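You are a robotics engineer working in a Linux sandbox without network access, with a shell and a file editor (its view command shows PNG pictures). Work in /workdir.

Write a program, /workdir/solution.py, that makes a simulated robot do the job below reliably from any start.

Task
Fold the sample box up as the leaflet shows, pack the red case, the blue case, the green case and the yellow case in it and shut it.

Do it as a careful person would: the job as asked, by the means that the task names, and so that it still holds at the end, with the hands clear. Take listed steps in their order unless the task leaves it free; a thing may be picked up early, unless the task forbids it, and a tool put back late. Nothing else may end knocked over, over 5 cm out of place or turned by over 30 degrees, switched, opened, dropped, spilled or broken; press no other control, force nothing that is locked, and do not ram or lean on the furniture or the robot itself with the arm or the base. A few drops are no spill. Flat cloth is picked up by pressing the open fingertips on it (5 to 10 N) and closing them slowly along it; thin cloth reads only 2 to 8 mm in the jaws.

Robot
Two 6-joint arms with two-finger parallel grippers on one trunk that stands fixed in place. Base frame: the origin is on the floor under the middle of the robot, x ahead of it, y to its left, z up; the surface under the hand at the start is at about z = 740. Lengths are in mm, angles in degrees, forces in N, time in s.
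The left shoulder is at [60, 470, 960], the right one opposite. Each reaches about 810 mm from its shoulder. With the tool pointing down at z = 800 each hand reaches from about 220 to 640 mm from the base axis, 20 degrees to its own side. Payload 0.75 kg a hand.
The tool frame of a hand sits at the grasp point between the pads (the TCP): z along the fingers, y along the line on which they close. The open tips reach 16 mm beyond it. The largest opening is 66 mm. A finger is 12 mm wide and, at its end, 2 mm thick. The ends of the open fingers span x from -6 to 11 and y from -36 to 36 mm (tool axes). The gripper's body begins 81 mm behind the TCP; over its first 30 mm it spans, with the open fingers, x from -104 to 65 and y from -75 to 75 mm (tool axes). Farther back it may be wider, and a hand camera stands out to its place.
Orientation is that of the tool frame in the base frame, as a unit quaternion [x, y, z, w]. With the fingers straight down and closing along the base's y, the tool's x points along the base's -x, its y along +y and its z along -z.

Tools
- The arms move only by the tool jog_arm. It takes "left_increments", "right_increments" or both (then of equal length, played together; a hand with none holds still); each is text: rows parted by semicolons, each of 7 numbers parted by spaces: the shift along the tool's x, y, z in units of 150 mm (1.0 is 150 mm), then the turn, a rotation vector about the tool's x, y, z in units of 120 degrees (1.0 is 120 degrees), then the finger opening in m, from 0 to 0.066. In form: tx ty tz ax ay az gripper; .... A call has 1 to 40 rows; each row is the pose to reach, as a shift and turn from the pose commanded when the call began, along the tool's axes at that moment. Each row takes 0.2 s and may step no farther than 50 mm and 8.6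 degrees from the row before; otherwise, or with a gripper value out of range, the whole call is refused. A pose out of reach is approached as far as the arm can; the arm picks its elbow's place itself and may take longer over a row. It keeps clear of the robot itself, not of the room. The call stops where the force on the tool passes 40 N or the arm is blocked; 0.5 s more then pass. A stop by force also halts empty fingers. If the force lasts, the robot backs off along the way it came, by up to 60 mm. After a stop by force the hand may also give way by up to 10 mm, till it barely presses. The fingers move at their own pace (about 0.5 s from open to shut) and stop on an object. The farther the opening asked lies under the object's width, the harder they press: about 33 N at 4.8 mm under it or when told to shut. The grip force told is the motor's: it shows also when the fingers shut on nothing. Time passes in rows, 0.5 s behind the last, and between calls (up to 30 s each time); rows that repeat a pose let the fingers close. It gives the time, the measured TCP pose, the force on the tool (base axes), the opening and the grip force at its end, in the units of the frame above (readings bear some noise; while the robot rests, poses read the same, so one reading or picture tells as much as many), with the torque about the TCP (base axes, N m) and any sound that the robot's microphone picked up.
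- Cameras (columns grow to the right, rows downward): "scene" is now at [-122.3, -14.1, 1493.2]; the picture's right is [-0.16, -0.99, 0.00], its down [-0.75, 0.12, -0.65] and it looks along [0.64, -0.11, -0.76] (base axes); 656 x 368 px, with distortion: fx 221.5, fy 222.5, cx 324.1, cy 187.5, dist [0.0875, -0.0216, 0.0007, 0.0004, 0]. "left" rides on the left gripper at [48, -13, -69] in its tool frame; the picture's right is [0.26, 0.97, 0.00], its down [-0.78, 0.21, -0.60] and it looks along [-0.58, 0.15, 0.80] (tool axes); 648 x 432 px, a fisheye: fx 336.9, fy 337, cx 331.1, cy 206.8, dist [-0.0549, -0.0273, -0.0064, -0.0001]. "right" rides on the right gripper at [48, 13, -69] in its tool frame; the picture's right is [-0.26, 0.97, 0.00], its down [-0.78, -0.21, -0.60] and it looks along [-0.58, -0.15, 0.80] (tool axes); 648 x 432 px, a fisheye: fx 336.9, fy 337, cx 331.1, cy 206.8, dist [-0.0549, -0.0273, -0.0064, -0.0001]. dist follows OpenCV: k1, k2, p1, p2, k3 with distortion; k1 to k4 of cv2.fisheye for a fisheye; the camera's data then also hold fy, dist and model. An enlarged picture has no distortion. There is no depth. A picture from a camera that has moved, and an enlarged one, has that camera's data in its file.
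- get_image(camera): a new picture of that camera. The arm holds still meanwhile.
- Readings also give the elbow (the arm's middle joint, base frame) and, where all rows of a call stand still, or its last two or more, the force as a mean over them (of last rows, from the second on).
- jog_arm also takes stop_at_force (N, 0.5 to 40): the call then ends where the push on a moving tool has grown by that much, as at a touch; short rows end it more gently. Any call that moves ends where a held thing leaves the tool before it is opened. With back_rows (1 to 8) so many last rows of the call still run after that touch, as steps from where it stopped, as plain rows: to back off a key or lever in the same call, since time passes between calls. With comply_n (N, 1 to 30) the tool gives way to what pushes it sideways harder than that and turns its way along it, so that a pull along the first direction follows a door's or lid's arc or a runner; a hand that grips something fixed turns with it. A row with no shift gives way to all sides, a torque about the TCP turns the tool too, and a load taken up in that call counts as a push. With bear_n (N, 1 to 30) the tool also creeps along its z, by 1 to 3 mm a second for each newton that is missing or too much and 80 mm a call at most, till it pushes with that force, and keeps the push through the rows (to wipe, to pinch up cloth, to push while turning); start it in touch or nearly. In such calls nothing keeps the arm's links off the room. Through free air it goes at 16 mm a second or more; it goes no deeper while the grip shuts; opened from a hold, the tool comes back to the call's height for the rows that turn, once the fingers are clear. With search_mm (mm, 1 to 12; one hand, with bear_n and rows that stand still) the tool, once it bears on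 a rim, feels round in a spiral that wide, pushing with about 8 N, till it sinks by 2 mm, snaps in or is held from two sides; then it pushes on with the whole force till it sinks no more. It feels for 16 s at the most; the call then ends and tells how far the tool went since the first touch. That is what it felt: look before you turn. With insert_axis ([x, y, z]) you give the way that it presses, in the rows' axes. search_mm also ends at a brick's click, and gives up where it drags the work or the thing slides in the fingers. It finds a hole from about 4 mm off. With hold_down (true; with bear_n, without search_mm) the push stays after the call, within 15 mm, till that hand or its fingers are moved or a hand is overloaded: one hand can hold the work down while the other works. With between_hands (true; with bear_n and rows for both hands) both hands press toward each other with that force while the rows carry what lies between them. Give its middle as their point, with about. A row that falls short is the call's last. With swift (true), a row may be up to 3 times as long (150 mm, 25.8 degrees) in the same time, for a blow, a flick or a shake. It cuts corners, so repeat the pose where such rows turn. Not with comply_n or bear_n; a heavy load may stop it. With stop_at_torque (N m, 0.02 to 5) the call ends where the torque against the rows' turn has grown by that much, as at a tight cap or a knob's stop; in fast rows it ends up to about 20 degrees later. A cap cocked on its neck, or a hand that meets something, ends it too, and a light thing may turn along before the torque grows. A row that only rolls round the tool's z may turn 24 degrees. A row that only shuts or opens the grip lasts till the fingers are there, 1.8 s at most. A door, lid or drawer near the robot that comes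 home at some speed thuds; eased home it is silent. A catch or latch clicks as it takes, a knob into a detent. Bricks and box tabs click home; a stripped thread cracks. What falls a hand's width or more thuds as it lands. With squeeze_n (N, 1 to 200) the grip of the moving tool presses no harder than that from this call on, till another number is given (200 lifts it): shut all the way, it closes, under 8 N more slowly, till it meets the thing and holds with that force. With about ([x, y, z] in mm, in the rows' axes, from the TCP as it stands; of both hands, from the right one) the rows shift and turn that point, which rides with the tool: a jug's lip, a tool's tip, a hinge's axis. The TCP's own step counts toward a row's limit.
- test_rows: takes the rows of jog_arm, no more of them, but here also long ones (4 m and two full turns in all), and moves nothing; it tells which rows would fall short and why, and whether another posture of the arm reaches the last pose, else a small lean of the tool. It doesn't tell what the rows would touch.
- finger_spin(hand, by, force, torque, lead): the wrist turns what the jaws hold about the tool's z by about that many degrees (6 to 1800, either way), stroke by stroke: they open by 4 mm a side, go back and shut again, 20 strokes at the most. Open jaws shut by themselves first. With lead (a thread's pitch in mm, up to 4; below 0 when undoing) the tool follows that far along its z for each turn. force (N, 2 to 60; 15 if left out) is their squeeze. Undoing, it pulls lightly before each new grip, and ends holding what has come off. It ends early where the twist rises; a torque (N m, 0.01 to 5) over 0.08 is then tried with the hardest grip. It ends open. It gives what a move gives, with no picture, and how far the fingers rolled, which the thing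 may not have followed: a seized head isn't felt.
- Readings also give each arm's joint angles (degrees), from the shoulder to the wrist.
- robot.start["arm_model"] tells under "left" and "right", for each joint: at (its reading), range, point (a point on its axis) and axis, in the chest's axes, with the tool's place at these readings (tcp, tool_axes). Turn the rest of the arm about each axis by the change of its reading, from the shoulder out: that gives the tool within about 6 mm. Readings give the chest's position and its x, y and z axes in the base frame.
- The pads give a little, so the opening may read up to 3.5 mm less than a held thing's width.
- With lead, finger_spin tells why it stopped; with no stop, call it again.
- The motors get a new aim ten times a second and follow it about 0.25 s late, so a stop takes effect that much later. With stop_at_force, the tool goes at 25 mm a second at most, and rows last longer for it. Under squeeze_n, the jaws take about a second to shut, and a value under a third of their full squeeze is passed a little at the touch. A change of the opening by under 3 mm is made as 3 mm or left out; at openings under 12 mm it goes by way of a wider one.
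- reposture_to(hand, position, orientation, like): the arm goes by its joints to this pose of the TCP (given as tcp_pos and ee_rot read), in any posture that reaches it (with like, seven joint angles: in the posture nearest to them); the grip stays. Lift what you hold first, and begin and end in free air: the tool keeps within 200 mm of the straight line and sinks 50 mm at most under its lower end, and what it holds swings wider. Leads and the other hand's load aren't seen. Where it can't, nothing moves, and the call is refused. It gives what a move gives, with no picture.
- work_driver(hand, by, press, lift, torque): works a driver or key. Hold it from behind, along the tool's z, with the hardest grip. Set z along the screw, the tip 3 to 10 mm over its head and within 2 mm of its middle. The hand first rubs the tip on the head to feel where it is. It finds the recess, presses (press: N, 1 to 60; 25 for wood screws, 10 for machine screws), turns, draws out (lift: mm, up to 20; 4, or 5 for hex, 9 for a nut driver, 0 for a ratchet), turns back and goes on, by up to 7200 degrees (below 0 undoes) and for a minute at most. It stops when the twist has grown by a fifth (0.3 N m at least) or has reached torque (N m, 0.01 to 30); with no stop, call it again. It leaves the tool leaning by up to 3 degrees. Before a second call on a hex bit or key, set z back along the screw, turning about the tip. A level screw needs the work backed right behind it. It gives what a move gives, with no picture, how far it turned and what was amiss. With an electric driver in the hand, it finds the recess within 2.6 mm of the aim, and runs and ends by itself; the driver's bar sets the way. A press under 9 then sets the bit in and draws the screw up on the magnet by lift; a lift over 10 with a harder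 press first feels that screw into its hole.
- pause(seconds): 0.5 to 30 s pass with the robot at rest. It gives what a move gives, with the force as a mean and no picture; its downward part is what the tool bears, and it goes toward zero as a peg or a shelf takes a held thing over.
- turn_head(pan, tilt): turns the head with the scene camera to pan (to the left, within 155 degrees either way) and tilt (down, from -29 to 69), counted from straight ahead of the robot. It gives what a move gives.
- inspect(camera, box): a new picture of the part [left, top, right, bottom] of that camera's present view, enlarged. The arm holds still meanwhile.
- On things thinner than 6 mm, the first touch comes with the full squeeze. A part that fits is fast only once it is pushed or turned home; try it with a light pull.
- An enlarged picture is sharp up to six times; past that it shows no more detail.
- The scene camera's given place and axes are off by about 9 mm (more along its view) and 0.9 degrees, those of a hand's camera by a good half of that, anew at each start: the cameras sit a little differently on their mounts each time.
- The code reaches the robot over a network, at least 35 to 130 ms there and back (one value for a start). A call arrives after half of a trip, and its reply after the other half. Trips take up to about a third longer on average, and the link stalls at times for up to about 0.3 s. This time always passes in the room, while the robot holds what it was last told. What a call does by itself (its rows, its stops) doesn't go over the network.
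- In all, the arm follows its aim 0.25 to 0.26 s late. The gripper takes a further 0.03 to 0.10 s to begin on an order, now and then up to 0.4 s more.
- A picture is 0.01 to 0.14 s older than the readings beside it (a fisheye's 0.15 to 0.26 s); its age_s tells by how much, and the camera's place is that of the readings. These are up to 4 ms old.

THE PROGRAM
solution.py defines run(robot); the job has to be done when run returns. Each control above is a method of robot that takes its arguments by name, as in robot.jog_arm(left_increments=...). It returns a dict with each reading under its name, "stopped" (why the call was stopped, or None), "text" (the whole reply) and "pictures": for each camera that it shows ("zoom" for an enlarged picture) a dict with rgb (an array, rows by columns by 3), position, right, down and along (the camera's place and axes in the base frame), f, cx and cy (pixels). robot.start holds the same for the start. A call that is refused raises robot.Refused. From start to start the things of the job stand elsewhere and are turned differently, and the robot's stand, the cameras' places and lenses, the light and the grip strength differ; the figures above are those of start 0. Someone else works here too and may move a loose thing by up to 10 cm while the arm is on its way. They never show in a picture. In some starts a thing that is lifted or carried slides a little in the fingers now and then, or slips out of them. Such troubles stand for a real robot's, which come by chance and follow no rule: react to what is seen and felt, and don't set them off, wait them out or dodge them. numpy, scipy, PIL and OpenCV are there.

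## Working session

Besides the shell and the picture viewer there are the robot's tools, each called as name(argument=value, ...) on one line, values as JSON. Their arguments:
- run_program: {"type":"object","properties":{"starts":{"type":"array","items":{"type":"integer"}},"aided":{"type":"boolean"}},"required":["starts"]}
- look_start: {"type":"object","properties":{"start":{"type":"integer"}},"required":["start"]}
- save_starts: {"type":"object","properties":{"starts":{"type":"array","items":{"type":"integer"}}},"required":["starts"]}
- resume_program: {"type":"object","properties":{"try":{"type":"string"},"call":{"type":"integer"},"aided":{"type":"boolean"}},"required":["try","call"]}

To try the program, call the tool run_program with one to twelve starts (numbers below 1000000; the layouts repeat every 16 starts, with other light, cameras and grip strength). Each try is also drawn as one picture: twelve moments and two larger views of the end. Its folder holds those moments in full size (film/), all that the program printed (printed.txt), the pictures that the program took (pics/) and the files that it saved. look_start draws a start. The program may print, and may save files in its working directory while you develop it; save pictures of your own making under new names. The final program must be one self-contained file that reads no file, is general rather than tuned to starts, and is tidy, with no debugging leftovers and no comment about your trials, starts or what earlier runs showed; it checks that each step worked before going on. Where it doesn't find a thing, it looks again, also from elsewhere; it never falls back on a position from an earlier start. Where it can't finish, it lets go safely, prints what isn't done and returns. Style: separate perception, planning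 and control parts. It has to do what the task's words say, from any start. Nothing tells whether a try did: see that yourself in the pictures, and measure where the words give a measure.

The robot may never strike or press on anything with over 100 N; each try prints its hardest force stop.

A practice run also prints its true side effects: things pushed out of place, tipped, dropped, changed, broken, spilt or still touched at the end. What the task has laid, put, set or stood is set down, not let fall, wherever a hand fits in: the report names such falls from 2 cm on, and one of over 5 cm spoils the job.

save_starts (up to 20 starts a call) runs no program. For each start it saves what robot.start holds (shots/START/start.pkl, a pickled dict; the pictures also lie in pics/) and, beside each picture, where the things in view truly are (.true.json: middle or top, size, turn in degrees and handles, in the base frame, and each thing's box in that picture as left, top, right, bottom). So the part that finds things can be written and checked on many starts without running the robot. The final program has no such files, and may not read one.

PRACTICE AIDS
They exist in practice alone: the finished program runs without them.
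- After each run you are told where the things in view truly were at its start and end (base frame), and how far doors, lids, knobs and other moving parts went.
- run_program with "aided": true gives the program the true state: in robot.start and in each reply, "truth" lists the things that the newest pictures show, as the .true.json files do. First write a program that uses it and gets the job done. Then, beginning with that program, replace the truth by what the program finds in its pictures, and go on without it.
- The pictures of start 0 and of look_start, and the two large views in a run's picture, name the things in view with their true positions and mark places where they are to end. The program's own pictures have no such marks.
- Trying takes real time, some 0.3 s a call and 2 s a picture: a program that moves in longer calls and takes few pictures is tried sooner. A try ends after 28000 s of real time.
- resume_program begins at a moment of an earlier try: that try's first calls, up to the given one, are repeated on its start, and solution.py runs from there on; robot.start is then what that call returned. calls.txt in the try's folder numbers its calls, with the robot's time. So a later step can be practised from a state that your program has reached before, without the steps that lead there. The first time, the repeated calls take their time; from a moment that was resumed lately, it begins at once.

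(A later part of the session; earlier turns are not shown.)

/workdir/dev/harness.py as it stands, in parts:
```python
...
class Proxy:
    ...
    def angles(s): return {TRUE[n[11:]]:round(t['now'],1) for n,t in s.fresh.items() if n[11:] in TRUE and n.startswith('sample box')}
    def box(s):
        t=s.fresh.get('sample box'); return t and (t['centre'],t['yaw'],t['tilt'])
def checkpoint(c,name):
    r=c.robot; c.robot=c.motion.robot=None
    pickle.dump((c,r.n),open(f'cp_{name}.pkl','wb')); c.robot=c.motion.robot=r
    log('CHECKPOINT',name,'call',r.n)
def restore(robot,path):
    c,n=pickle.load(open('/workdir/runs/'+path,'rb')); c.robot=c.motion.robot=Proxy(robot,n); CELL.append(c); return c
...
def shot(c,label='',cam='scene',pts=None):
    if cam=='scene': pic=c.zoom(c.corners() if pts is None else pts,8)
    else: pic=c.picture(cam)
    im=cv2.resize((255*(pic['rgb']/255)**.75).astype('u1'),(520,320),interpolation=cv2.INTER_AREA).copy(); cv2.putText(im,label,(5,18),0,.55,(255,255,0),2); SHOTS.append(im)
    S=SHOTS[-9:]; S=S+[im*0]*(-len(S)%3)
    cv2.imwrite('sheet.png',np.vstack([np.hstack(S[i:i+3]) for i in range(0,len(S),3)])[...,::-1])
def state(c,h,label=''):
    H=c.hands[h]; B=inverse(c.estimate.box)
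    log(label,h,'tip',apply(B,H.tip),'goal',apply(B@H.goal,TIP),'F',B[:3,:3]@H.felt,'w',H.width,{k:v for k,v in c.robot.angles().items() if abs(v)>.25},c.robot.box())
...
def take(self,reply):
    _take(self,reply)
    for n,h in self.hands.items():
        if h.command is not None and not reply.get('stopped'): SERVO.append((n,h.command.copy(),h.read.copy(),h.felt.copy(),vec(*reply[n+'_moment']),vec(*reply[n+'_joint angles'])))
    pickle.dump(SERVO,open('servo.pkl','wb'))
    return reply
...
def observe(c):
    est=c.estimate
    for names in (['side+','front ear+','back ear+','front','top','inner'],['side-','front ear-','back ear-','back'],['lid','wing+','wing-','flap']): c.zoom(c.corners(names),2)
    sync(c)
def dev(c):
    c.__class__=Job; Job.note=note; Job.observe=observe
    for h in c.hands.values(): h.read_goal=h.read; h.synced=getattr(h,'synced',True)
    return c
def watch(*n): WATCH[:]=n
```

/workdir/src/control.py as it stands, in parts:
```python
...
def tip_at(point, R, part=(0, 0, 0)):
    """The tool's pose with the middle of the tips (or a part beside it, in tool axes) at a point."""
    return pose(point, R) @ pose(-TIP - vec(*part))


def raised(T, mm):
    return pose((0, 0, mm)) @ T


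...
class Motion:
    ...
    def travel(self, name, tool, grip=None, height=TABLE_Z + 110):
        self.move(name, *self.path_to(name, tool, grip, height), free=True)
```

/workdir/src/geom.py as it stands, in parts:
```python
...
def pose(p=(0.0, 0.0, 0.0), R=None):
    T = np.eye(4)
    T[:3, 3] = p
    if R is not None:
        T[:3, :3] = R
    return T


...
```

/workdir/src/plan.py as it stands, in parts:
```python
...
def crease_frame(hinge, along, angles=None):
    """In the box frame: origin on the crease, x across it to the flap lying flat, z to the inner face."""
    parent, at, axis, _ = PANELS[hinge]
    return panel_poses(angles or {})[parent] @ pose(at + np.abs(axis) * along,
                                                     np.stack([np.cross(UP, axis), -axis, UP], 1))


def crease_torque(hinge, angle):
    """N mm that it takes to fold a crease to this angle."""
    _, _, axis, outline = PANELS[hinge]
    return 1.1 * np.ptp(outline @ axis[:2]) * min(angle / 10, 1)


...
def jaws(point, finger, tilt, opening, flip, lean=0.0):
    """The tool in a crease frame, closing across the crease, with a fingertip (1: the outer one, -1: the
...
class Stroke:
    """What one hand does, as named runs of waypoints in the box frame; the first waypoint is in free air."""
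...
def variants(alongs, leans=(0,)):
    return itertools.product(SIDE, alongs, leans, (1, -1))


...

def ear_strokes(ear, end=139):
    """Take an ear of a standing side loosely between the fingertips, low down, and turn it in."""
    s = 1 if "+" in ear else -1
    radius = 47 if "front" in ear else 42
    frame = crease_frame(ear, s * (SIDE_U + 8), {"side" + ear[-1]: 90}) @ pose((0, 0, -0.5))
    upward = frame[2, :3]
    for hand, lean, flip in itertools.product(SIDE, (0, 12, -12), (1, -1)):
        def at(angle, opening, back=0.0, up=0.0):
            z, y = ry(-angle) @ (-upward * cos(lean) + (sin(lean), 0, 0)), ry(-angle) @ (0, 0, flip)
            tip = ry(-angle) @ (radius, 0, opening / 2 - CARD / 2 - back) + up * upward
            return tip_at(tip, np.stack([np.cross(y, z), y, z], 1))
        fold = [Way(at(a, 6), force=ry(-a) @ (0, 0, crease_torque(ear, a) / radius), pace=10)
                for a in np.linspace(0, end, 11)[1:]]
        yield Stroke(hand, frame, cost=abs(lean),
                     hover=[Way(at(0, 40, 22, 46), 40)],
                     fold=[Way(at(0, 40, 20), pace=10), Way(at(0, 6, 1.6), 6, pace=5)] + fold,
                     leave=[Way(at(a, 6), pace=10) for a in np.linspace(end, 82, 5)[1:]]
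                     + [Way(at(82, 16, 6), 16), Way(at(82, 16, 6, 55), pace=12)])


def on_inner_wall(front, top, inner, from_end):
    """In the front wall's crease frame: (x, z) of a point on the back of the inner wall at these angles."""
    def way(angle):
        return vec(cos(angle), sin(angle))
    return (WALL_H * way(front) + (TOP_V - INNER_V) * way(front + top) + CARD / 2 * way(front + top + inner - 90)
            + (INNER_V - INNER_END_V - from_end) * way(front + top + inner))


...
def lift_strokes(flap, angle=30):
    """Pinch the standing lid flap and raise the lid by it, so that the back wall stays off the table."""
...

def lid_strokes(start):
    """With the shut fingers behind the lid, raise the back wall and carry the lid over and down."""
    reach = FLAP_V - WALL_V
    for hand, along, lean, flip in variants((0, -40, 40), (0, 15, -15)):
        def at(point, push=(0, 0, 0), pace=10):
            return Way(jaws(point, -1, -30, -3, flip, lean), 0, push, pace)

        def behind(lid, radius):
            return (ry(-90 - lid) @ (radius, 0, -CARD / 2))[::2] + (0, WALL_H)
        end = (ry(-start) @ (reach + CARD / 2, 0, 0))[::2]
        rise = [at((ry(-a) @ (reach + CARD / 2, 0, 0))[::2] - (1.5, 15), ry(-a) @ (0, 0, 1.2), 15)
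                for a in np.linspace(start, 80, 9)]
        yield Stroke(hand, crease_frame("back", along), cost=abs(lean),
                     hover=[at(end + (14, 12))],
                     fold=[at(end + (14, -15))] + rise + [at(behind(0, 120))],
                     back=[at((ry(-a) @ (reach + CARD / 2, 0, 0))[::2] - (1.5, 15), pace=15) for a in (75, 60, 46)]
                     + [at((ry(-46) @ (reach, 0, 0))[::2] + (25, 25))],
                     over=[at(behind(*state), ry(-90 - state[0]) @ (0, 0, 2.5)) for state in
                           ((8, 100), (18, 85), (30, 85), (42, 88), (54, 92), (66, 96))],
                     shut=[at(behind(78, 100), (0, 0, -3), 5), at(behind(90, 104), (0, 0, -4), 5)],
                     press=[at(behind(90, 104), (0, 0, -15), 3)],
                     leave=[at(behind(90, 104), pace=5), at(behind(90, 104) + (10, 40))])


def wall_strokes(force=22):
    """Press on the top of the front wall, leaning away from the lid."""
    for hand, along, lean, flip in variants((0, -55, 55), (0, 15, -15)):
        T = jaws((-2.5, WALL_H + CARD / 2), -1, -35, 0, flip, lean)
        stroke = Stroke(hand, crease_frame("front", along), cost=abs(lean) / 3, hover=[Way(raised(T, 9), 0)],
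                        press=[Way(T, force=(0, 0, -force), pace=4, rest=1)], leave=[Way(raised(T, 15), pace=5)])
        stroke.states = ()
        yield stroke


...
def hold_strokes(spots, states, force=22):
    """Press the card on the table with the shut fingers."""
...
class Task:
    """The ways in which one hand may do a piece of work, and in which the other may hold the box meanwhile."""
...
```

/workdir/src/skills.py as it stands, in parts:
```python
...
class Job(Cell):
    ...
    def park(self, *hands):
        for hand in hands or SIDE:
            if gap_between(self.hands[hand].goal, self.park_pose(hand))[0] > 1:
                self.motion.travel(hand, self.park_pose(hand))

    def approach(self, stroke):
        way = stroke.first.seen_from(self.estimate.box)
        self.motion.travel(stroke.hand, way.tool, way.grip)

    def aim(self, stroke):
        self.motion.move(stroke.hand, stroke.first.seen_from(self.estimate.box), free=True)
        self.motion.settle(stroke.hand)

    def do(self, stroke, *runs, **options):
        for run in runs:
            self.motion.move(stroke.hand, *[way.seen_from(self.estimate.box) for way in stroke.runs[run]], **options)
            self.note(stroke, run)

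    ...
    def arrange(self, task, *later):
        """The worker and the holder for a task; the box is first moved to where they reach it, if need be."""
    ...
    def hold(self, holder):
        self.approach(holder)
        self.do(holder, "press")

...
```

View /workdir/runs/057_start10/film.png

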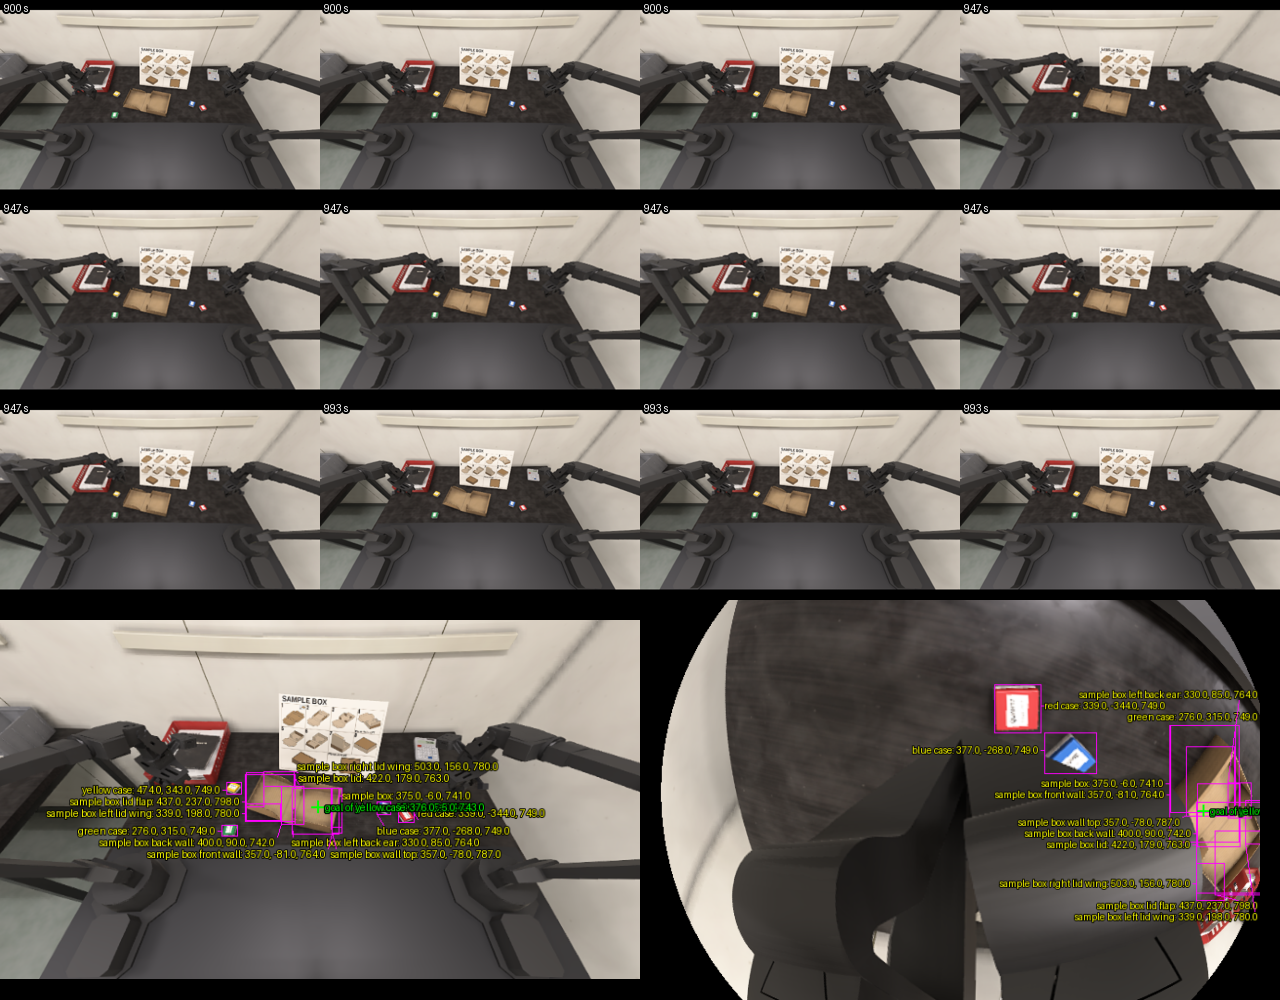

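```bash
cd /workdir; python3 - <<'E'
import re
s=open('src/plan.py').read()
a=s.index('def lid_strokes'); b=s.index('def wall_strokes')
s=s[:a]+'''def behind_lid(back, lid, radius):
    """In the back wall's crease frame: (x, z) of a point on the outside of the lid."""
    return (ry(-back) @ (WALL_H, 0, 0) + ry(-back - lid) @ (radius, 0, -CARD / 2))[::2]


def back_strokes(end=92):
    """Slip the shut fingers under the lid's end and raise it till the back wall stands."""
    for hand, along, lean, flip in variants((0, -40, 40), (0, 15, -15)):
        def at(point, push=(0, 0, 0), pace=15):
            return Way(jaws(point, -1, -30, -3, flip, lean), 0, push, pace)
        reach = FLAP_V - WALL_V
        rise = [at(behind_lid(a, a / 10, 130 - a / 4), ry(-a) @ (0, 0, 1.3)) for a in np.linspace(10, end, 9)]
        yield Stroke(hand, crease_frame("back", along), cost=abs(lean),
                     hover=[at((reach + 16, 25))],
                     fold=[at((reach + 16, 1.5), pace=8), at((reach - 12, 1.5), pace=6)] + rise,
                     leave=[at(behind_lid(a, 0, 120)) for a in (75, 60, 46)] + [at(behind_lid(46, 0, 165)), at(behind_lid(56, 0, 185))])


def lid_strokes(start):
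    """With the shut fingers behind the lid, carry it over and down."""
    for hand, along, lean, flip in variants((0, -40, 40), (0, 15, -15)):
        def at(point, push=(0, 0, 0), pace=10):
            return Way(jaws(point, -1, -30, -3, flip, lean), 0, push, pace)
        yield Stroke(hand, crease_frame("back", along), cost=abs(lean),
                     hover=[at(behind_lid(start - 14, 0, 165))],
                     fold=[at(behind_lid(start - 14, 0, 110))] + [at(behind_lid(a, 0, 110), pace=15) for a in np.linspace(start, 90, 4)],
                     over=[at(behind_lid(90, *state), ry(-90 - state[0]) @ (0, 0, 2.5)) for state in
                           ((8, 100), (18, 85), (30, 85), (42, 88), (54, 92), (66, 96))],
                     shut=[at(behind_lid(90, 78, 100), (0, 0, -3), 5), at(behind_lid(90, 90, 104), (0, 0, -4), 5)],
                     press=[at(behind_lid(90, 90, 104), (0, 0, -15), 3)],
                     leave=[at(behind_lid(90, 90, 104), pace=5), at(behind_lid(90, 90, 104) + (10, 40))])


'''+s[b:]
open('src/plan.py','w').write(s)
E
cat > solution.py <<'E'
import sys; sys.path.insert(0,'/workdir/dev')
from harness import *
@guarded
def run(robot):
    c=dev(restore(robot,'055_start10/cp_flap.pkl')); m=c.motion
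    watch('back','lid','flap')
    w,h=c.arrange(Task(back_strokes(),hold_strokes([(0,-30),(0,-10)],[{**c.estimate.angles,'back':92}])))
    t=Task(lift_strokes(102,40),[h]); l,_=c.arrange(t)
    print(w.hand,h.hand,l.hand)
    l.runs['up']=l.runs['lift'][:3]; l.runs['down']=l.runs['lift'][3:]
    c.hold(h); c.approach(l); c.aim(l); c.do(l,'pinch',squeeze_n=200); c.do(l,'up'); shot(c,'up'); c.do(l,'down','leave'); c.observe(); shot(c,'lifted')
    c.approach(w); c.aim(w); c.do(w,'fold'); shot(c,'up'); m.take(c.robot.pause(seconds=5)); c.do(w,'leave')
    c.do(h,'leave'); c.park(h.hand); c.observe()
    checkpoint(c,'raised')
    w,h=c.arrange(Task(lid_strokes(c.estimate.angles['back']),wall_strokes()))
    c.hold(h); m.travel(w.hand,c.estimate.box@w.first.tool,0,TABLE_Z+190); c.aim(w); c.do(w,'fold'); shot(c,'up')
    c.do(w,'over'); shot(c,'over'); checkpoint(c,'over')
    c.do(w,'shut'); shot(c,'shut'); print(m.reply.get('heard')); c.do(w,'press');  print(m.reply.get('heard')); shot(c,'press'); checkpoint(c,'press')
    m.take(c.robot.pause(seconds=8)); c.do(w,'leave'); c.park(w.hand); c.do(h,'leave'); c.park(); c.observe(); shot(c,'end')
E
```

```text
(no output)
```

resume_program(try="055_start10", call=622, aided=true)

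```text
start 10: the program ran to its end; ended at 965 s after 42 calls; force stops 1, the hardest at 40 N; side effects: flat box front is still touched; picture: runs/058_start10/film.png
truly, at the start (base frame, mm): sample box middle [357.0, -25.0, 741.0], turned -8.0 degrees; red case middle [339.0, -344.0, 749.0], turned -161.0 degrees; sample box inside top [357.0, -24.0, 743.0], turned -8.0 degrees; blue case middle [377.0, -268.0, 749.0], turned 156.0 degrees; green case middle [276.0, 315.0, 749.0], turned 180.0 degrees; yellow case middle [474.0, 343.0, 749.0], turned -114.0 degrees; sample box inner wall middle [337.0, -174.0, 741.0], turned to 0.0 degrees (shut 90.0, open 0.0); sample box wall top middle [340.0, -149.0, 741.0], turned to -0.0 degrees (shut 90.0, open 0.0); sample box front wall middle [343.0, -124.0, 741.0], turned to -0.0 degrees (shut 90.0, open 0.0); sample box right front ear middle [456.0, -141.0, 741.0], turned to -0.0 degrees (shut 90.0, open 0.0); sample box lid middle [383.0, 166.0, 741.0], turned to 0.0 degrees (shut 90.0, open 0.0); sample box left front ear middle [230.0, -111.0, 741.0], turned to -0.0 degrees (shut 90.0, open 0.0); sample box right side middle [470.0, -41.0, 741.0], turned to 0.0 degrees (shut 90.0, open 0.0); sample box lid flap middle [395.0, 255.0, 741.0], turned to 0.0 degrees (shut 90.0, open 0.0); sample box left lid wing middle [280.0, 183.0, 741.0], turned to 0.0 degrees (shut 90.0, open 0.0); sample box back wall middle [370.0, 73.0, 741.0], turned to -0.0 degrees (shut 90.0, open 0.0)
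truly, at the end (base frame, mm): sample box middle [376.0, -5.0, 741.0], turned -14.0 degrees; red case middle [339.0, -344.0, 749.0], turned -161.0 degrees; sample box inside top [377.0, -3.0, 743.0], turned -14.0 degrees; blue case middle [377.0, -268.0, 749.0], turned 156.0 degrees; green case middle [276.0, 315.0, 749.0], turned 180.0 degrees; yellow case middle [474.0, 343.0, 749.0], turned -114.0 degrees; sample box wall top middle [358.0, -76.0, 787.0], turned to 88.3 degrees (shut 90.0, open 0.0); sample box front wall middle [358.0, -79.0, 764.0], turned to 89.4 degrees (shut 90.0, open 0.0); sample box lid middle [419.0, 164.0, 797.0], turned to 33.8 degrees (shut 90.0, open 0.0); sample box right side middle [466.0, -27.0, 764.0], turned to 89.1 degrees (shut 90.0, open 0.0); sample box lid flap middle [428.0, 201.0, 856.0], turned to 99.0 degrees (shut 90.0, open 0.0); sample box left side middle [287.0, 18.0, 764.0], turned to 89.1 degrees (shut 90.0, open 0.0); sample box right lid wing middle [498.0, 134.0, 811.0], turned to 101.9 degrees (shut 90.0, open 0.0); sample box left lid wing middle [334.0, 175.0, 811.0], turned to 96.9 degrees (shut 90.0, open 0.0); sample box right back ear middle [460.0, 54.0, 764.0], turned to 80.3 degrees (shut 90.0, open 0.0); sample box left back ear middle [331.0, 86.0, 764.0], turned to 80.6 degrees (shut 90.0, open 0.0)
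truly, parts that move: sample box inner wall turns from 90 (shut) to 0 (open) degrees: 0 at the start, 0 to 90.6 on the way, 90.6 at the end; sample box wall top turns from 90 (shut) to 0 (open) degrees: -0 at the start, -0 to 88.6 on the way, 88.3 at the end; sample box front wall turns from 90 (shut) to 0 (open) degrees: -0 at the start, -0 to 90.6 on the way, 89.4 at the end; sample box right front ear turns from 90 (shut) to 0 (open) degrees: -0 at the start, -0 to -0 on the way, -0 at the end; sample box lid turns from 90 (shut) to 0 (open) degrees: 0 at the start, 0 to 84.6 on the way, 33.8 at the end; sample box left front ear turns from 90 (shut) to 0 (open) degrees: -0 at the start, -0 to 90.8 on the way, 90.8 at the end; sample box right side turns from 90 (shut) to 0 (open) degrees: 0 at the start, 0 to 89.1 on the way, 89.1 at the end; sample box lid flap turns from 90 (shut) to 0 (open) degrees: 0 at the start, 0 to 102.2 on the way, 99 at the end
```

```bash
cd /workdir; d=$(ls -d runs/*/ | tail -1); cat ${d}out.txt | cut -c1-220; cp ${d}sheet.png s.png
```

```text
left right left
   r press tip [ -1.4 -33.    2.4] off [-1.4 -3.  -0.4] F [-1.2 -2.7 21.8] w 0.0 {'back': 0.0, 'lid': -0.0, 'flap': None} [375.0, -7.0, 741.0]
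   l pinch tip [-5.3  0.5 19.5] off [-0.9  0.5 -1.4] F [-2.2  0.3  0.4] w 1.8 {'back': 0.1, 'lid': 0.2, 'flap': 100.7} [375.0, -6.0, 741.0]
   l up tip [-62.1   0.8 130.6] off [-1.3  0.8 -3.4] F [-0.1 -0.8 -3.5] w 1.8 {'back': 24.1, 'lid': 20.6, 'flap': 96.2} [375.0, -6.0, 741.0]
   l down tip [-20.2   0.6  73.6] off [-1.9  0.6  0.6] F [-2.5 -2.7 -2.3] w 1.8 {'back': 11.4, 'lid': 8.1, 'flap': 98.6} [375.0, -6.0, 741.0]
   l leave tip [-35.9  -0.2 103.3] off [-0.7 -0.2 -0.5] F [ 0.  -0.2 -1. ] w 29.8 {'back': 3.8, 'lid': 4.0, 'flap': 98.5} [375.0, -5.0, 741.0]
sync  50 134 [379.8  -3.6 -13.4] ([375.0, -5.0, 741.0], -14.0, 0) front:89 top:89 inner:90 back:4 lid:4 flap:98 side+:89 fe+:80 be+:80 wing+:102 side-:89 fe-:90 be-:81 wing-:97
   l fold tip [-18.7  -2.8 150.8] off [ 3.5 -2.8 -0.3] F [3.9 1.8 0.9] w 0.0 {'back': None, 'lid': 84.6, 'flap': 98.5} [376.0, -6.0, 741.0]
   l leave tip [128.7  -0.1 191.3] off [ 0.2 -0.1  0.5] F [ 0.5 -0.4 -1.1] w 0.0 {'back': 8.4, 'lid': 32.9, 'flap': 99.0} [376.0, -6.0, 741.0]
   r leave tip [  0.8 -27.8  20.2] off [0.8 2.2 2.4] F [-0.8  1.1 -1.7] w 0.0 {'back': 8.6, 'lid': 33.5, 'flap': 99.0} [376.0, -6.0, 741.0]
sync  51 238 [380.7  -5.1 -13.5] ([376.0, -6.0, 741.0], -14.0, 0) front:89 top:89 inner:90 back:9 lid:34 flap:99 side+:89 fe+:80 be+:80 wing+:102 side-:89 fe-:90 be-:81 wing-:97
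CHECKPOINT raised call 660
   r press tip [ 0.8 -2.1 44.4] off [ 3.3 -2.1 -2.1] F [ 3.7 -0.9 20.7] w 0.0 {'back': None, 'lid': 33.5, 'flap': 99.0} [376.0, -6.0, 741.0]
Traceback (most recent call last):
  File "/workdir/dev/harness.py", line 44, in run
    try: f(robot)
         ~^^^^^^^
  File "solution.py", line 16, in run
    c.hold(h); m.travel(w.hand,c.estimate.box@w.first.tool,0,TABLE_Z+190); c.aim(w); c.do(w,'fold'); shot(c,'up')
               ~~~~~~~~^^^^^^^^^^^^^^^^^^^^^^^^^^^^^^^^^^^^^^^^^^^^^^^^^^
  File "/workdir/src/control.py", line 218, in travel
    self.move(name, *self.path_to(name, tool, grip, height), free=True)
    ~~~~~~~~~^^^^^^^^^^^^^^^^^^^^^^^^^^^^^^^^^^^^^^^^^^^^^^^^^^^^^^^^^^
  File "/workdir/src/control.py", line 194, in move
    self.run({name: list(ways)}, free, **options)
    ~~~~~~~~^^^^^^^^^^^^^^^^^^^^^^^^^^^^^^^^^^^^^
  File "/workdir/src/control.py", line 152, in run
    self.play(poses, grips, options)
    ~~~~~~~~~^^^^^^^^^^^^^^^^^^^^^^^
  File "/workdir/src/control.py", line 185, in play
    raise Stopped(stopped)
control.Stopped: stopped in row 12 (left hand): the force on the tool passed its limit at 40 N (the readings are from after the stop); the commanded pose is now the measured one

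CHECKPOINT end call 664
```

View /workdir/s.png

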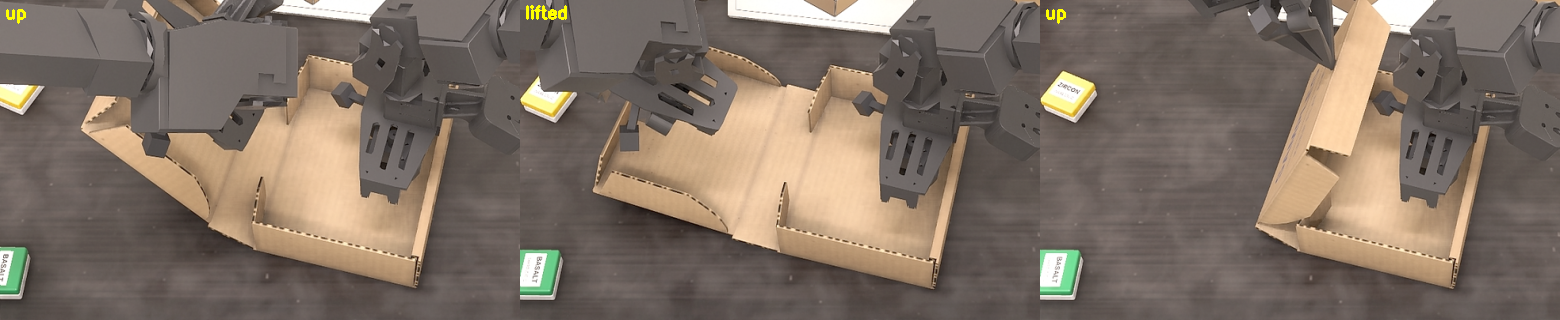

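```bash
cd /workdir; python3 - <<'E'
s=open('src/plan.py').read()
a=s.index('def ear_strokes'); b=s.index('def on_inner_wall')
s=s[:a]+'''def ear_strokes(ear, end=139, start=0, height=8):
    """Take an ear of a standing side loosely between the fingertips and turn it in."""
    s = 1 if "+" in ear else -1
    radius = 47 if "front" in ear else 42
    frame = crease_frame(ear, s * (SIDE_U + height), {"side" + ear[-1]: 90}) @ pose((0, 0, -0.5))
    upward = frame[2, :3]
    for hand, lean, flip in itertools.product(SIDE, (0, 12, -12), (1, -1)):
        def at(angle, opening, back=0.0, up=0.0):
            z, y = ry(-angle) @ (-upward * cos(lean) + (sin(lean), 0, 0)), ry(-angle) @ (0, 0, flip)
            tip = ry(-angle) @ (radius, 0, opening / 2 - CARD / 2 - back) + up * upward
            return tip_at(tip, np.stack([np.cross(y, z), y, z], 1))
        fold = [Way(at(a, 6), force=ry(-a) @ (0, 0, crease_torque(ear, a) / radius), pace=10)
                for a in np.linspace(start, end, 11)[1:]]
        yield Stroke(hand, frame, cost=abs(lean),
                     hover=[Way(at(start, 40, 22, 54 - height), 40)],
                     fold=[Way(at(start, 40, 20), pace=10), Way(at(start, 6, 1.6), 6, pace=5)] + fold,
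                     leave=[Way(at(a, 6), pace=10) for a in np.linspace(end, 0.6 * end, 5)[1:]]
                     + [Way(at(0.6 * end, 16, 6), 16), Way(at(0.6 * end, 16, 6, 63 - height), pace=12)])


'''+s[b:]
open('src/plan.py','w').write(s)
E
cat > solution.py <<'E'
import sys; sys.path.insert(0,'/workdir/dev')
from harness import *
@guarded
def run(robot):
    c=dev(restore(robot,'055_start10/cp_flap.pkl')); m=c.motion
    for e in ('back ear+','back ear-'):
        watch(e,'side'+e[-1])
        c.fold(Task(ear_strokes(e,158,80,26),hold_strokes([(0,-30),(0,30),(0,100),(0,150)],[c.estimate.angles])),dwell=5)
    checkpoint(c,'ears')
    watch('back','lid','flap')
    w,h=c.arrange(Task(back_strokes(),hold_strokes([(0,-30),(0,-10)],[{**c.estimate.angles,'back':92}])))
    t=Task(lift_strokes(102,40),[h]); l,_=c.arrange(t)
    print(w.hand,h.hand,l.hand)
    l.runs['up']=l.runs['lift'][:3]; l.runs['down']=l.runs['lift'][3:]
    c.hold(h); c.approach(l); c.aim(l); c.do(l,'pinch',squeeze_n=200); c.do(l,'up'); shot(c,'up'); c.do(l,'down','leave'); c.observe(); shot(c,'lifted')
    c.approach(w); c.aim(w); c.do(w,'fold'); shot(c,'up'); m.take(c.robot.pause(seconds=5)); c.do(w,'leave')
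    c.do(h,'leave'); c.park(h.hand); c.observe(); shot(c,'raised')
E
```

```text
(no output)
```

resume_program(try="055_start10", call=622, aided=true)

```text
start 10: the program ran to its end; ended at 1069 s after 107 calls; force stops 0; side effects: none; picture: runs/059_start10/film.png
truly, at the start (base frame, mm): sample box middle [357.0, -25.0, 741.0], turned -8.0 degrees; red case middle [339.0, -344.0, 749.0], turned -161.0 degrees; sample box inside top [357.0, -24.0, 743.0], turned -8.0 degrees; blue case middle [377.0, -268.0, 749.0], turned 156.0 degrees; green case middle [276.0, 315.0, 749.0], turned 180.0 degrees; yellow case middle [474.0, 343.0, 749.0], turned -114.0 degrees; sample box inner wall middle [337.0, -174.0, 741.0], turned to 0.0 degrees (shut 90.0, open 0.0); sample box wall top middle [340.0, -149.0, 741.0], turned to -0.0 degrees (shut 90.0, open 0.0); sample box front wall middle [343.0, -124.0, 741.0], turned to -0.0 degrees (shut 90.0, open 0.0); sample box right front ear middle [456.0, -141.0, 741.0], turned to -0.0 degrees (shut 90.0, open 0.0); sample box lid middle [383.0, 166.0, 741.0], turned to 0.0 degrees (shut 90.0, open 0.0); sample box left front ear middle [230.0, -111.0, 741.0], turned to -0.0 degrees (shut 90.0, open 0.0); sample box right side middle [470.0, -41.0, 741.0], turned to 0.0 degrees (shut 90.0, open 0.0); sample box lid flap middle [395.0, 255.0, 741.0], turned to 0.0 degrees (shut 90.0, open 0.0); sample box left lid wing middle [280.0, 183.0, 741.0], turned to 0.0 degrees (shut 90.0, open 0.0); sample box back wall middle [370.0, 73.0, 741.0], turned to -0.0 degrees (shut 90.0, open 0.0)
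truly, at the end (base frame, mm): sample box middle [342.0, -107.0, 741.0], turned -14.0 degrees; red case middle [339.0, -344.0, 749.0], turned -161.0 degrees; sample box inside top [342.0, -106.0, 743.0], turned -14.0 degrees; blue case middle [377.0, -268.0, 749.0], turned 156.0 degrees; green case middle [276.0, 315.0, 749.0], turned 180.0 degrees; yellow case middle [474.0, 343.0, 749.0], turned -114.0 degrees; sample box lid flap middle [387.0, 71.0, 883.0], turned to 99.7 degrees (shut 90.0, open 0.0); sample box lid middle [381.0, 47.0, 816.0], turned to 34.5 degrees (shut 90.0, open 0.0); sample box right lid wing middle [459.0, 15.0, 828.0], turned to 101.7 degrees (shut 90.0, open 0.0); sample box left lid wing middle [295.0, 56.0, 828.0], turned to 96.7 degrees (shut 90.0, open 0.0); sample box back wall middle [366.0, -13.0, 750.0], turned to 20.8 degrees (shut 90.0, open 0.0); sample box right back ear middle [424.0, -52.0, 764.0], turned to 88.5 degrees (shut 90.0, open 0.0); sample box left back ear middle [295.0, -20.0, 764.0], turned to 90.8 degrees (shut 90.0, open 0.0); sample box wall top middle [324.0, -179.0, 787.0], turned to 88.5 degrees (shut 90.0, open 0.0); sample box front wall middle [323.0, -182.0, 764.0], turned to 89.3 degrees (shut 90.0, open 0.0); sample box left side middle [253.0, -85.0, 764.0], turned to 89.1 degrees (shut 90.0, open 0.0)
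truly, parts that move: sample box inner wall turns from 90 (shut) to 0 (open) degrees: 0 at the start, 0 to 90.6 on the way, 90.6 at the end; sample box wall top turns from 90 (shut) to 0 (open) degrees: -0 at the start, -0 to 88.6 on the way, 88.5 at the end; sample box front wall turns from 90 (shut) to 0 (open) degrees: -0 at the start, -0 to 89.4 on the way, 89.3 at the end; sample box right front ear turns from 90 (shut) to 0 (open) degrees: -0 at the start, -0 to -0 on the way, -0 at the end; sample box lid turns from 90 (shut) to 0 (open) degrees: 0 at the start, -1.1 to 67.5 on the way, 34.5 at the end; sample box left front ear turns from 90 (shut) to 0 (open) degrees: -0 at the start, -0 to 89.6 on the way, 89.6 at the end; sample box right side turns from 90 (shut) to 0 (open) degrees: 0 at the start, 0 to 89.1 on the way, 89.1 at the end; sample box lid flap turns from 90 (shut) to 0 (open) degrees: 0 at the start, 0 to 102.2 on the way, 99.7 at the end
```

```bash
cd /workdir; d=$(ls -d runs/*/ | tail -1); cat ${d}out.txt | cut -c1-220; cp ${d}sheet.png s.png
```

```text
   r press tip [ -1.5 -31.9   2.2] off [-1.5 -1.9 -0.6] F [-1.3 -1.1 12.8] w 0.0 {'back ear+': 79.7, 'side+': 89.1} [375.0, -7.0, 741.0]
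shifted [ -25.  -112.5    0. ] [ -26.  -110.3    0. ]
sync  84 241 [356.8 -96.9 -13.7] ([353.0, -100.0, 741.0], -14.0, 0) front:89 top:89 inner:90 flap:102 side+:89 fe+:80 be+:80 wing+:102 side-:91 fe-:90 be-:80 wing-:97
   r press tip [-1.1 18.2  2.5] off [-1.1 -1.8 -0.3] F [-1.9 -2.1 10.9] w 0.0 {'back ear+': 79.6, 'side+': 89.1} [353.0, -100.0, 741.0]
shifted [-12.5 -12.5   0. ] [-11.3 -12.5   0. ]
sync  77 225 [ 347.5 -107.7  -14.6] ([343.0, -110.0, 742.0], -14.0, 0) front:89 top:89 inner:90 flap:102 side+:89 fe+:80 be+:80 wing+:102 side-:91 fe-:90 be-:80 wing-:97
   l press tip [ -2.2 150.9   4.7] off [-2.2  0.9 -0.7] F [-4.   3.5 23.8] w 0.0 {'back ear+': 79.6, 'side+': 89.1} [343.0, -110.0, 741.0]
sync  42 118 [ 347.5 -107.3  -14.3] ([343.0, -111.0, 742.0], -14.0, 0) front:89 top:89 inner:90 flap:102 side+:89 fe+:80 be+:80 wing+:102 side-:91 fe-:90 be-:80 wing-:97
   r fold tip [-35.5  -0.8  21.5] off [ 4.  -0.8  7.2] F [-5.2 -3.8  6.4] w 5.0 {'back ear+': 149.5, 'side+': 89.0} [343.0, -111.0, 742.0]
   r leave tip [ -3.3 -40.3  42.1] off [ 0.8 -3.3  0.3] F [0.4 1.5 1. ] w 16.2 {'back ear+': 88.7, 'side+': 89.0} [343.0, -111.0, 742.0]
   l leave tip [ -2.  151.4  17.7] off [-2.   1.4 -2.7] F [ 0.4 -0.6 -0.5] w 0.0 {'back ear+': 88.6, 'side+': 89.0} [342.0, -110.0, 742.0]
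sync  78 212 [ 347.9 -107.   -14.4] ([342.0, -110.0, 742.0], -14.0, 0) front:89 top:89 inner:90 flap:102 side+:89 fe+:80 be+:89 wing+:102 side-:91 fe-:90 be-:80 wing-:97
   l press tip [ -2.3 151.6   4.6] off [-2.3  1.6 -0.8] F [-2.7  3.6 21.9] w 0.0 {'back ear-': 79.9, 'side-': 90.8} [342.0, -110.0, 741.0]
sync  49 100 [ 347.7 -106.2  -13.3] ([342.0, -110.0, 741.0], -14.0, 0) front:89 top:89 inner:90 flap:102 side+:89 fe+:80 be+:89 wing+:102 side-:91 fe-:90 be-:80 wing-:97
   r fold tip [-41.3   1.6  16.3] off [-1.7  1.6  2. ] F [-5.   3.7  0.9] w 6.4 {'back ear-': 153.7, 'side-': 89.1} [342.0, -110.0, 741.0]
   r leave tip [-5.3 38.4 43.2] off [-1.2  1.4  1.4] F [ 0.2 -0.7 -0.3] w 15.6 {'back ear-': 90.8, 'side-': 89.0} [342.0, -110.0, 741.0]
   l leave tip [  0.9 151.5  19.3] off [ 0.9  1.5 -1.1] F [ 1.  -1.  -1.7] w 0.0 {'back ear-': 90.8, 'side-': 89.1} [341.0, -108.0, 742.0]
sync  63 209 [ 345.9 -104.9  -14. ] ([341.0, -108.0, 742.0], -14.0, 0) front:89 top:89 inner:90 flap:102 side+:89 fe+:80 be+:89 wing+:102 side-:89 fe-:90 be-:91 wing-:97
CHECKPOINT ears call 692
left right left
   r press tip [ -1.3 -34.1   2.6] off [-1.3 -4.1 -0.2] F [-0.8 -5.8 24.6] w 0.0 {'back': 0.1, 'lid': -0.1, 'flap': None} [341.0, -108.0, 741.0]
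   l pinch tip [-6.8  0.2 19.9] off [-2.4  0.2 -0.9] F [-3.4 -1.8  0.4] w 1.8 {'back': 0.1, 'lid': 0.1, 'flap': 100.0} [342.0, -107.0, 741.0]
   l up tip [-61.7   0.4 130.2] off [-0.9  0.4 -3.9] F [ 0.9 -0.2 -2. ] w 1.8 {'back': 30.1, 'lid': 12.0, 'flap': 98.8} [342.0, -107.0, 741.0]
   l down tip [-21.2   0.6  73.1] off [-2.9  0.6 -0. ] F [-4.4 -3.2 -2.2] w 1.8 {'back': 15.0, 'lid': 3.0, 'flap': 99.7} [342.0, -107.0, 741.0]
   l leave tip [-35.2   0.8 105. ] off [-0.   0.8  1.3] F [ 0.4  0.4 -0.9] w 29.8 {'back': 6.2, 'lid': -1.1, 'flap': 99.7} [342.0, -107.0, 741.0]
sync  46 111 [ 347.2 -102.8  -13.1] ([342.0, -107.0, 741.0], -14.0, 0) front:89 top:88 inner:90 back:6 flap:100 side+:89 fe+:80 be+:89 wing+:102 side-:89 fe-:90 be-:91 wing-:97
   l fold tip [-22.6   0.9 150.5] off [-0.3  0.9 -0.5] F [3.1 2.5 0.2] w 0.0 {'back': 46.4, 'lid': 67.3, 'flap': 99.7} [342.0, -107.0, 741.0]
   l leave tip [128.8  -0.1 191.3] off [ 0.2 -0.1  0.6] F [-1.1 -0.5 -1.7] w 0.0 {'back': 21.3, 'lid': 34.9, 'flap': 99.7} [342.0, -107.0, 741.0]
   r leave tip [ -1.1 -30.8  18.5] off [-1.1 -0.8  0.7] F [ 0.5  0.  -1.6] w 0.0 {'back': 20.8, 'lid': 34.5, 'flap': 99.7} [342.0, -107.0, 741.0]
sync  59 214 [ 346.9 -104.1  -14.2] ([342.0, -107.0, 741.0], -14.0, 0) front:89 top:88 inner:91 back:21 lid:34 flap:100 side+:89 fe+:80 be+:88 wing+:102 side-:89 fe-:90 be-:91 wing-:97
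CHECKPOINT end call 729
```

View /workdir/s.png

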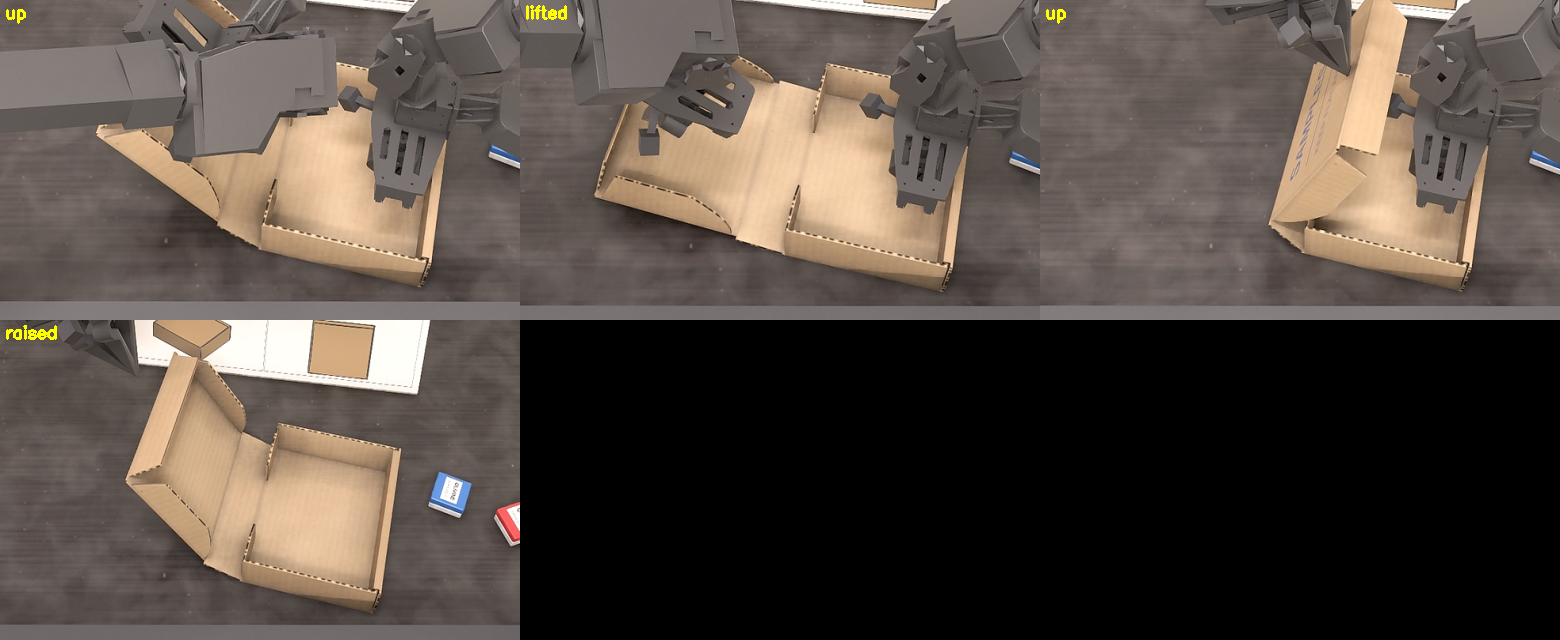

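```bash
cd /workdir; python3 - <<'E'
s=open('src/plan.py').read()
a=s.index('def back_strokes'); b=s.index('LEANS = ')
s=s[:a]+'''def back_strokes(end=94):
    """Slip the lower finger under the lid's end and raise it till the back wall stands."""
    reach = FLAP_V - WALL_V
    for hand, along, lean, flip in variants((0, -30, 30), (0, 15, -15)):
        def at(point, back, push=0.0, pace=15):
            return Way(jaws(point, 1, -50 + max(back - 45, 0) / 2, 66, flip, lean), 66, ry(-back) @ (0, 0, push), pace)
        rise = [at(behind_lid(a, 0, 123 + a / 10), a, 1.6) for a in np.linspace(8, end, 10)]
        yield Stroke(hand, crease_frame("back", along), cost=abs(lean) + abs(along) / 3,
                     hover=[at((reach + 22, 30), 0)],
                     fold=[at((reach + 14, 1.5), 0, pace=8), at((reach - 18, 1.5), 0, pace=6)] + rise,
                     leave=[at(behind_lid(a, 0, 130), a) for a in (78, 62, 46, 32)]
                     + [at(behind_lid(32, 0, 190), 32), at(behind_lid(32, 0, 190) + (10, 70), 32)])


def lid_strokes():
    """With the shut fingers behind the lid, stand the back wall up and carry the lid over and down."""
    for hand, along, lean, flip in variants((0, -30, 30), (0, 15, -15)):
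        def at(point, push=(0, 0, 0), pace=12):
            return Way(jaws(point, -1, -42, -3, flip, lean), 0, push, pace)

        def behind(back, lid, radius, push):
            return at(behind_lid(back, lid, radius), ry(-back - lid) @ (push / 2, 0, push))
        yield Stroke(hand, crease_frame("back", along), cost=abs(lean) + abs(along) / 3,
                     hover=[at(behind_lid(32, 0, 190))],
                     fold=[behind(28, 0, 120, 0)] + [behind(a, 0, 105, 1.3) for a in (45, 60, 75, 90)],
                     over=[behind(90, a, 107 + a / 4, 1.8) for a in (12, 24, 36, 48, 58, 66)],
                     shut=[at(behind_lid(90, 78, 126), (-1, 0, -3), 5), at(behind_lid(90, 90, 128), (-1, 0, -4), 5)],
                     press=[at(behind_lid(90, 90, 128), (0, 0, -15), 3)],
                     leave=[at(behind_lid(90, 90, 128), pace=5), at(behind_lid(90, 90, 128) + (10, 40))])


def wall_strokes(force=22):
    """Press on the top of the front wall, leaning away from the lid."""
    for hand, along, lean, flip in variants((0, -55, 55), (0, 15, -15)):
        T = jaws((-3.5, WALL_H + CARD / 2), -1, -35, 0, flip, lean)
        stroke = Stroke(hand, crease_frame("front", along), cost=abs(lean) / 3, hover=[Way(raised(T, 9), 0)],
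                        press=[Way(T, force=(-3, 0, -force / 2), pace=4), Way(T, force=(-6, 0, -force), pace=4, rest=1)],
                        leave=[Way(T, force=(0, 0, -5)), Way(raised(T, 15), pace=5)])
        stroke.states = ()
        yield stroke


'''+s[b:]
open('src/plan.py','w').write(s)
E
cat > solution.py <<'E'
import sys; sys.path.insert(0,'/workdir/dev')
from harness import *
@guarded
def run(robot):
    c=dev(restore(robot,'059_start10/cp_ears.pkl')); m=c.motion
    watch('back','lid','flap')
    w,h=c.arrange(Task(back_strokes(),hold_strokes([(0,-30),(0,-10)],[{**c.estimate.angles,'back':92}])))
    t=Task(lift_strokes(102,40),[h]); l,_=c.arrange(t)
    print(w.hand,h.hand,l.hand)
    c.hold(h); c.approach(l); c.aim(l); c.do(l,'pinch',squeeze_n=200); c.do(l,'lift','leave'); c.observe()
    c.approach(w); c.aim(w); shot(c,'aim'); c.do(w,'fold'); shot(c,'up'); m.take(c.robot.pause(seconds=5)); c.do(w,'leave')
    c.do(h,'leave'); c.park(h.hand); c.observe(); shot(c,'raised')
    checkpoint(c,'raised')
    w,h=c.arrange(Task(lid_strokes(),wall_strokes()))
    print(w.hand,h.hand)
    c.hold(h); m.travel(w.hand,c.estimate.box@w.first.tool,0,TABLE_Z+190); c.aim(w); c.do(w,'fold'); shot(c,'up')
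    c.do(w,'over'); shot(c,'over'); checkpoint(c,'over')
    c.do(w,'shut'); shot(c,'shut'); print(m.reply.get('heard')); c.do(w,'press');  print(m.reply.get('heard')); shot(c,'press'); checkpoint(c,'press')
    m.take(c.robot.pause(seconds=8)); c.do(w,'leave'); c.park(w.hand); c.do(h,'leave'); c.park(); c.observe(); shot(c,'end')
E
```

```text
(no output)
```

resume_program(try="059_start10", call=692, aided=true)

```text
start 10: the program ran to its end; ended at 1118 s after 66 calls; force stops 0; side effects: none; picture: runs/060_start10/film.png
truly, at the start (base frame, mm): sample box middle [357.0, -25.0, 741.0], turned -8.0 degrees; red case middle [339.0, -344.0, 749.0], turned -161.0 degrees; sample box inside top [357.0, -24.0, 743.0], turned -8.0 degrees; blue case middle [377.0, -268.0, 749.0], turned 156.0 degrees; green case middle [276.0, 315.0, 749.0], turned 180.0 degrees; yellow case middle [474.0, 343.0, 749.0], turned -114.0 degrees; sample box inner wall middle [337.0, -174.0, 741.0], turned to 0.0 degrees (shut 90.0, open 0.0); sample box wall top middle [340.0, -149.0, 741.0], turned to -0.0 degrees (shut 90.0, open 0.0); sample box front wall middle [343.0, -124.0, 741.0], turned to -0.0 degrees (shut 90.0, open 0.0); sample box right front ear middle [456.0, -141.0, 741.0], turned to -0.0 degrees (shut 90.0, open 0.0); sample box lid middle [383.0, 166.0, 741.0], turned to 0.0 degrees (shut 90.0, open 0.0); sample box left front ear middle [230.0, -111.0, 741.0], turned to -0.0 degrees (shut 90.0, open 0.0); sample box right side middle [470.0, -41.0, 741.0], turned to 0.0 degrees (shut 90.0, open 0.0); sample box lid flap middle [395.0, 255.0, 741.0], turned to 0.0 degrees (shut 90.0, open 0.0); sample box left lid wing middle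 [280.0, 183.0, 741.0], turned to 0.0 degrees (shut 90.0, open 0.0); sample box back wall middle [370.0, 73.0, 741.0], turned to -0.0 degrees (shut 90.0, open 0.0)
truly, at the end (base frame, mm): sample box middle [342.0, -107.0, 741.0], turned -14.0 degrees; red case middle [339.0, -344.0, 749.0], turned -161.0 degrees; sample box inside top [343.0, -105.0, 743.0], turned -14.0 degrees; blue case middle [377.0, -268.0, 749.0], turned 156.0 degrees; green case middle [276.0, 315.0, 749.0], turned 180.0 degrees; yellow case middle [474.0, 343.0, 749.0], turned -114.0 degrees; sample box wall top middle [325.0, -178.0, 787.0], turned to 88.6 degrees (shut 90.0, open 0.0); sample box front wall middle [324.0, -181.0, 764.0], turned to 89.3 degrees (shut 90.0, open 0.0); sample box inner wall middle [326.0, -174.0, 765.0], turned to 90.5 degrees (shut 90.0, open 0.0); sample box lid flap middle [352.0, -65.0, 904.0], turned to 101.4 degrees (shut 90.0, open 0.0); sample box right side middle [431.0, -128.0, 764.0], turned to 89.5 degrees (shut 90.0, open 0.0); sample box left side middle [253.0, -85.0, 764.0], turned to 89.5 degrees (shut 90.0, open 0.0); sample box right lid wing middle [439.0, -64.0, 842.0], turned to 101.7 degrees (shut 90.0, open 0.0); sample box left lid wing middle [275.0, -24.0, 842.0], turned to 96.7 degrees (shut 90.0, open 0.0); sample box lid middle [362.0, -28.0, 845.0], turned to 56.3 degrees (shut 90.0, open 0.0); sample box left back ear middle [295.0, -19.0, 764.0], turned to 88.1 degrees (shut 90.0, open 0.0)
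truly, parts that move: sample box inner wall turns from 90 (shut) to 0 (open) degrees: 0 at the start, 0 to 90.6 on the way, 90.5 at the end; sample box wall top turns from 90 (shut) to 0 (open) degrees: -0 at the start, -0 to 88.6 on the way, 88.6 at the end; sample box front wall turns from 90 (shut) to 0 (open) degrees: -0 at the start, -0 to 90.7 on the way, 89.3 at the end; sample box right front ear turns from 90 (shut) to 0 (open) degrees: -0 at the start, -0 to -0 on the way, -0 at the end; sample box lid turns from 90 (shut) to 0 (open) degrees: 0 at the start, -1.3 to 92.5 on the way, 56.3 at the end; sample box left front ear turns from 90 (shut) to 0 (open) degrees: -0 at the start, -0 to 89.6 on the way, 89.6 at the end; sample box right side turns from 90 (shut) to 0 (open) degrees: 0 at the start, 0 to 89.5 on the way, 89.5 at the end; sample box lid flap turns from 90 (shut) to 0 (open) degrees: 0 at the start, 0 to 102.2 on the way, 101.4 at the end
```

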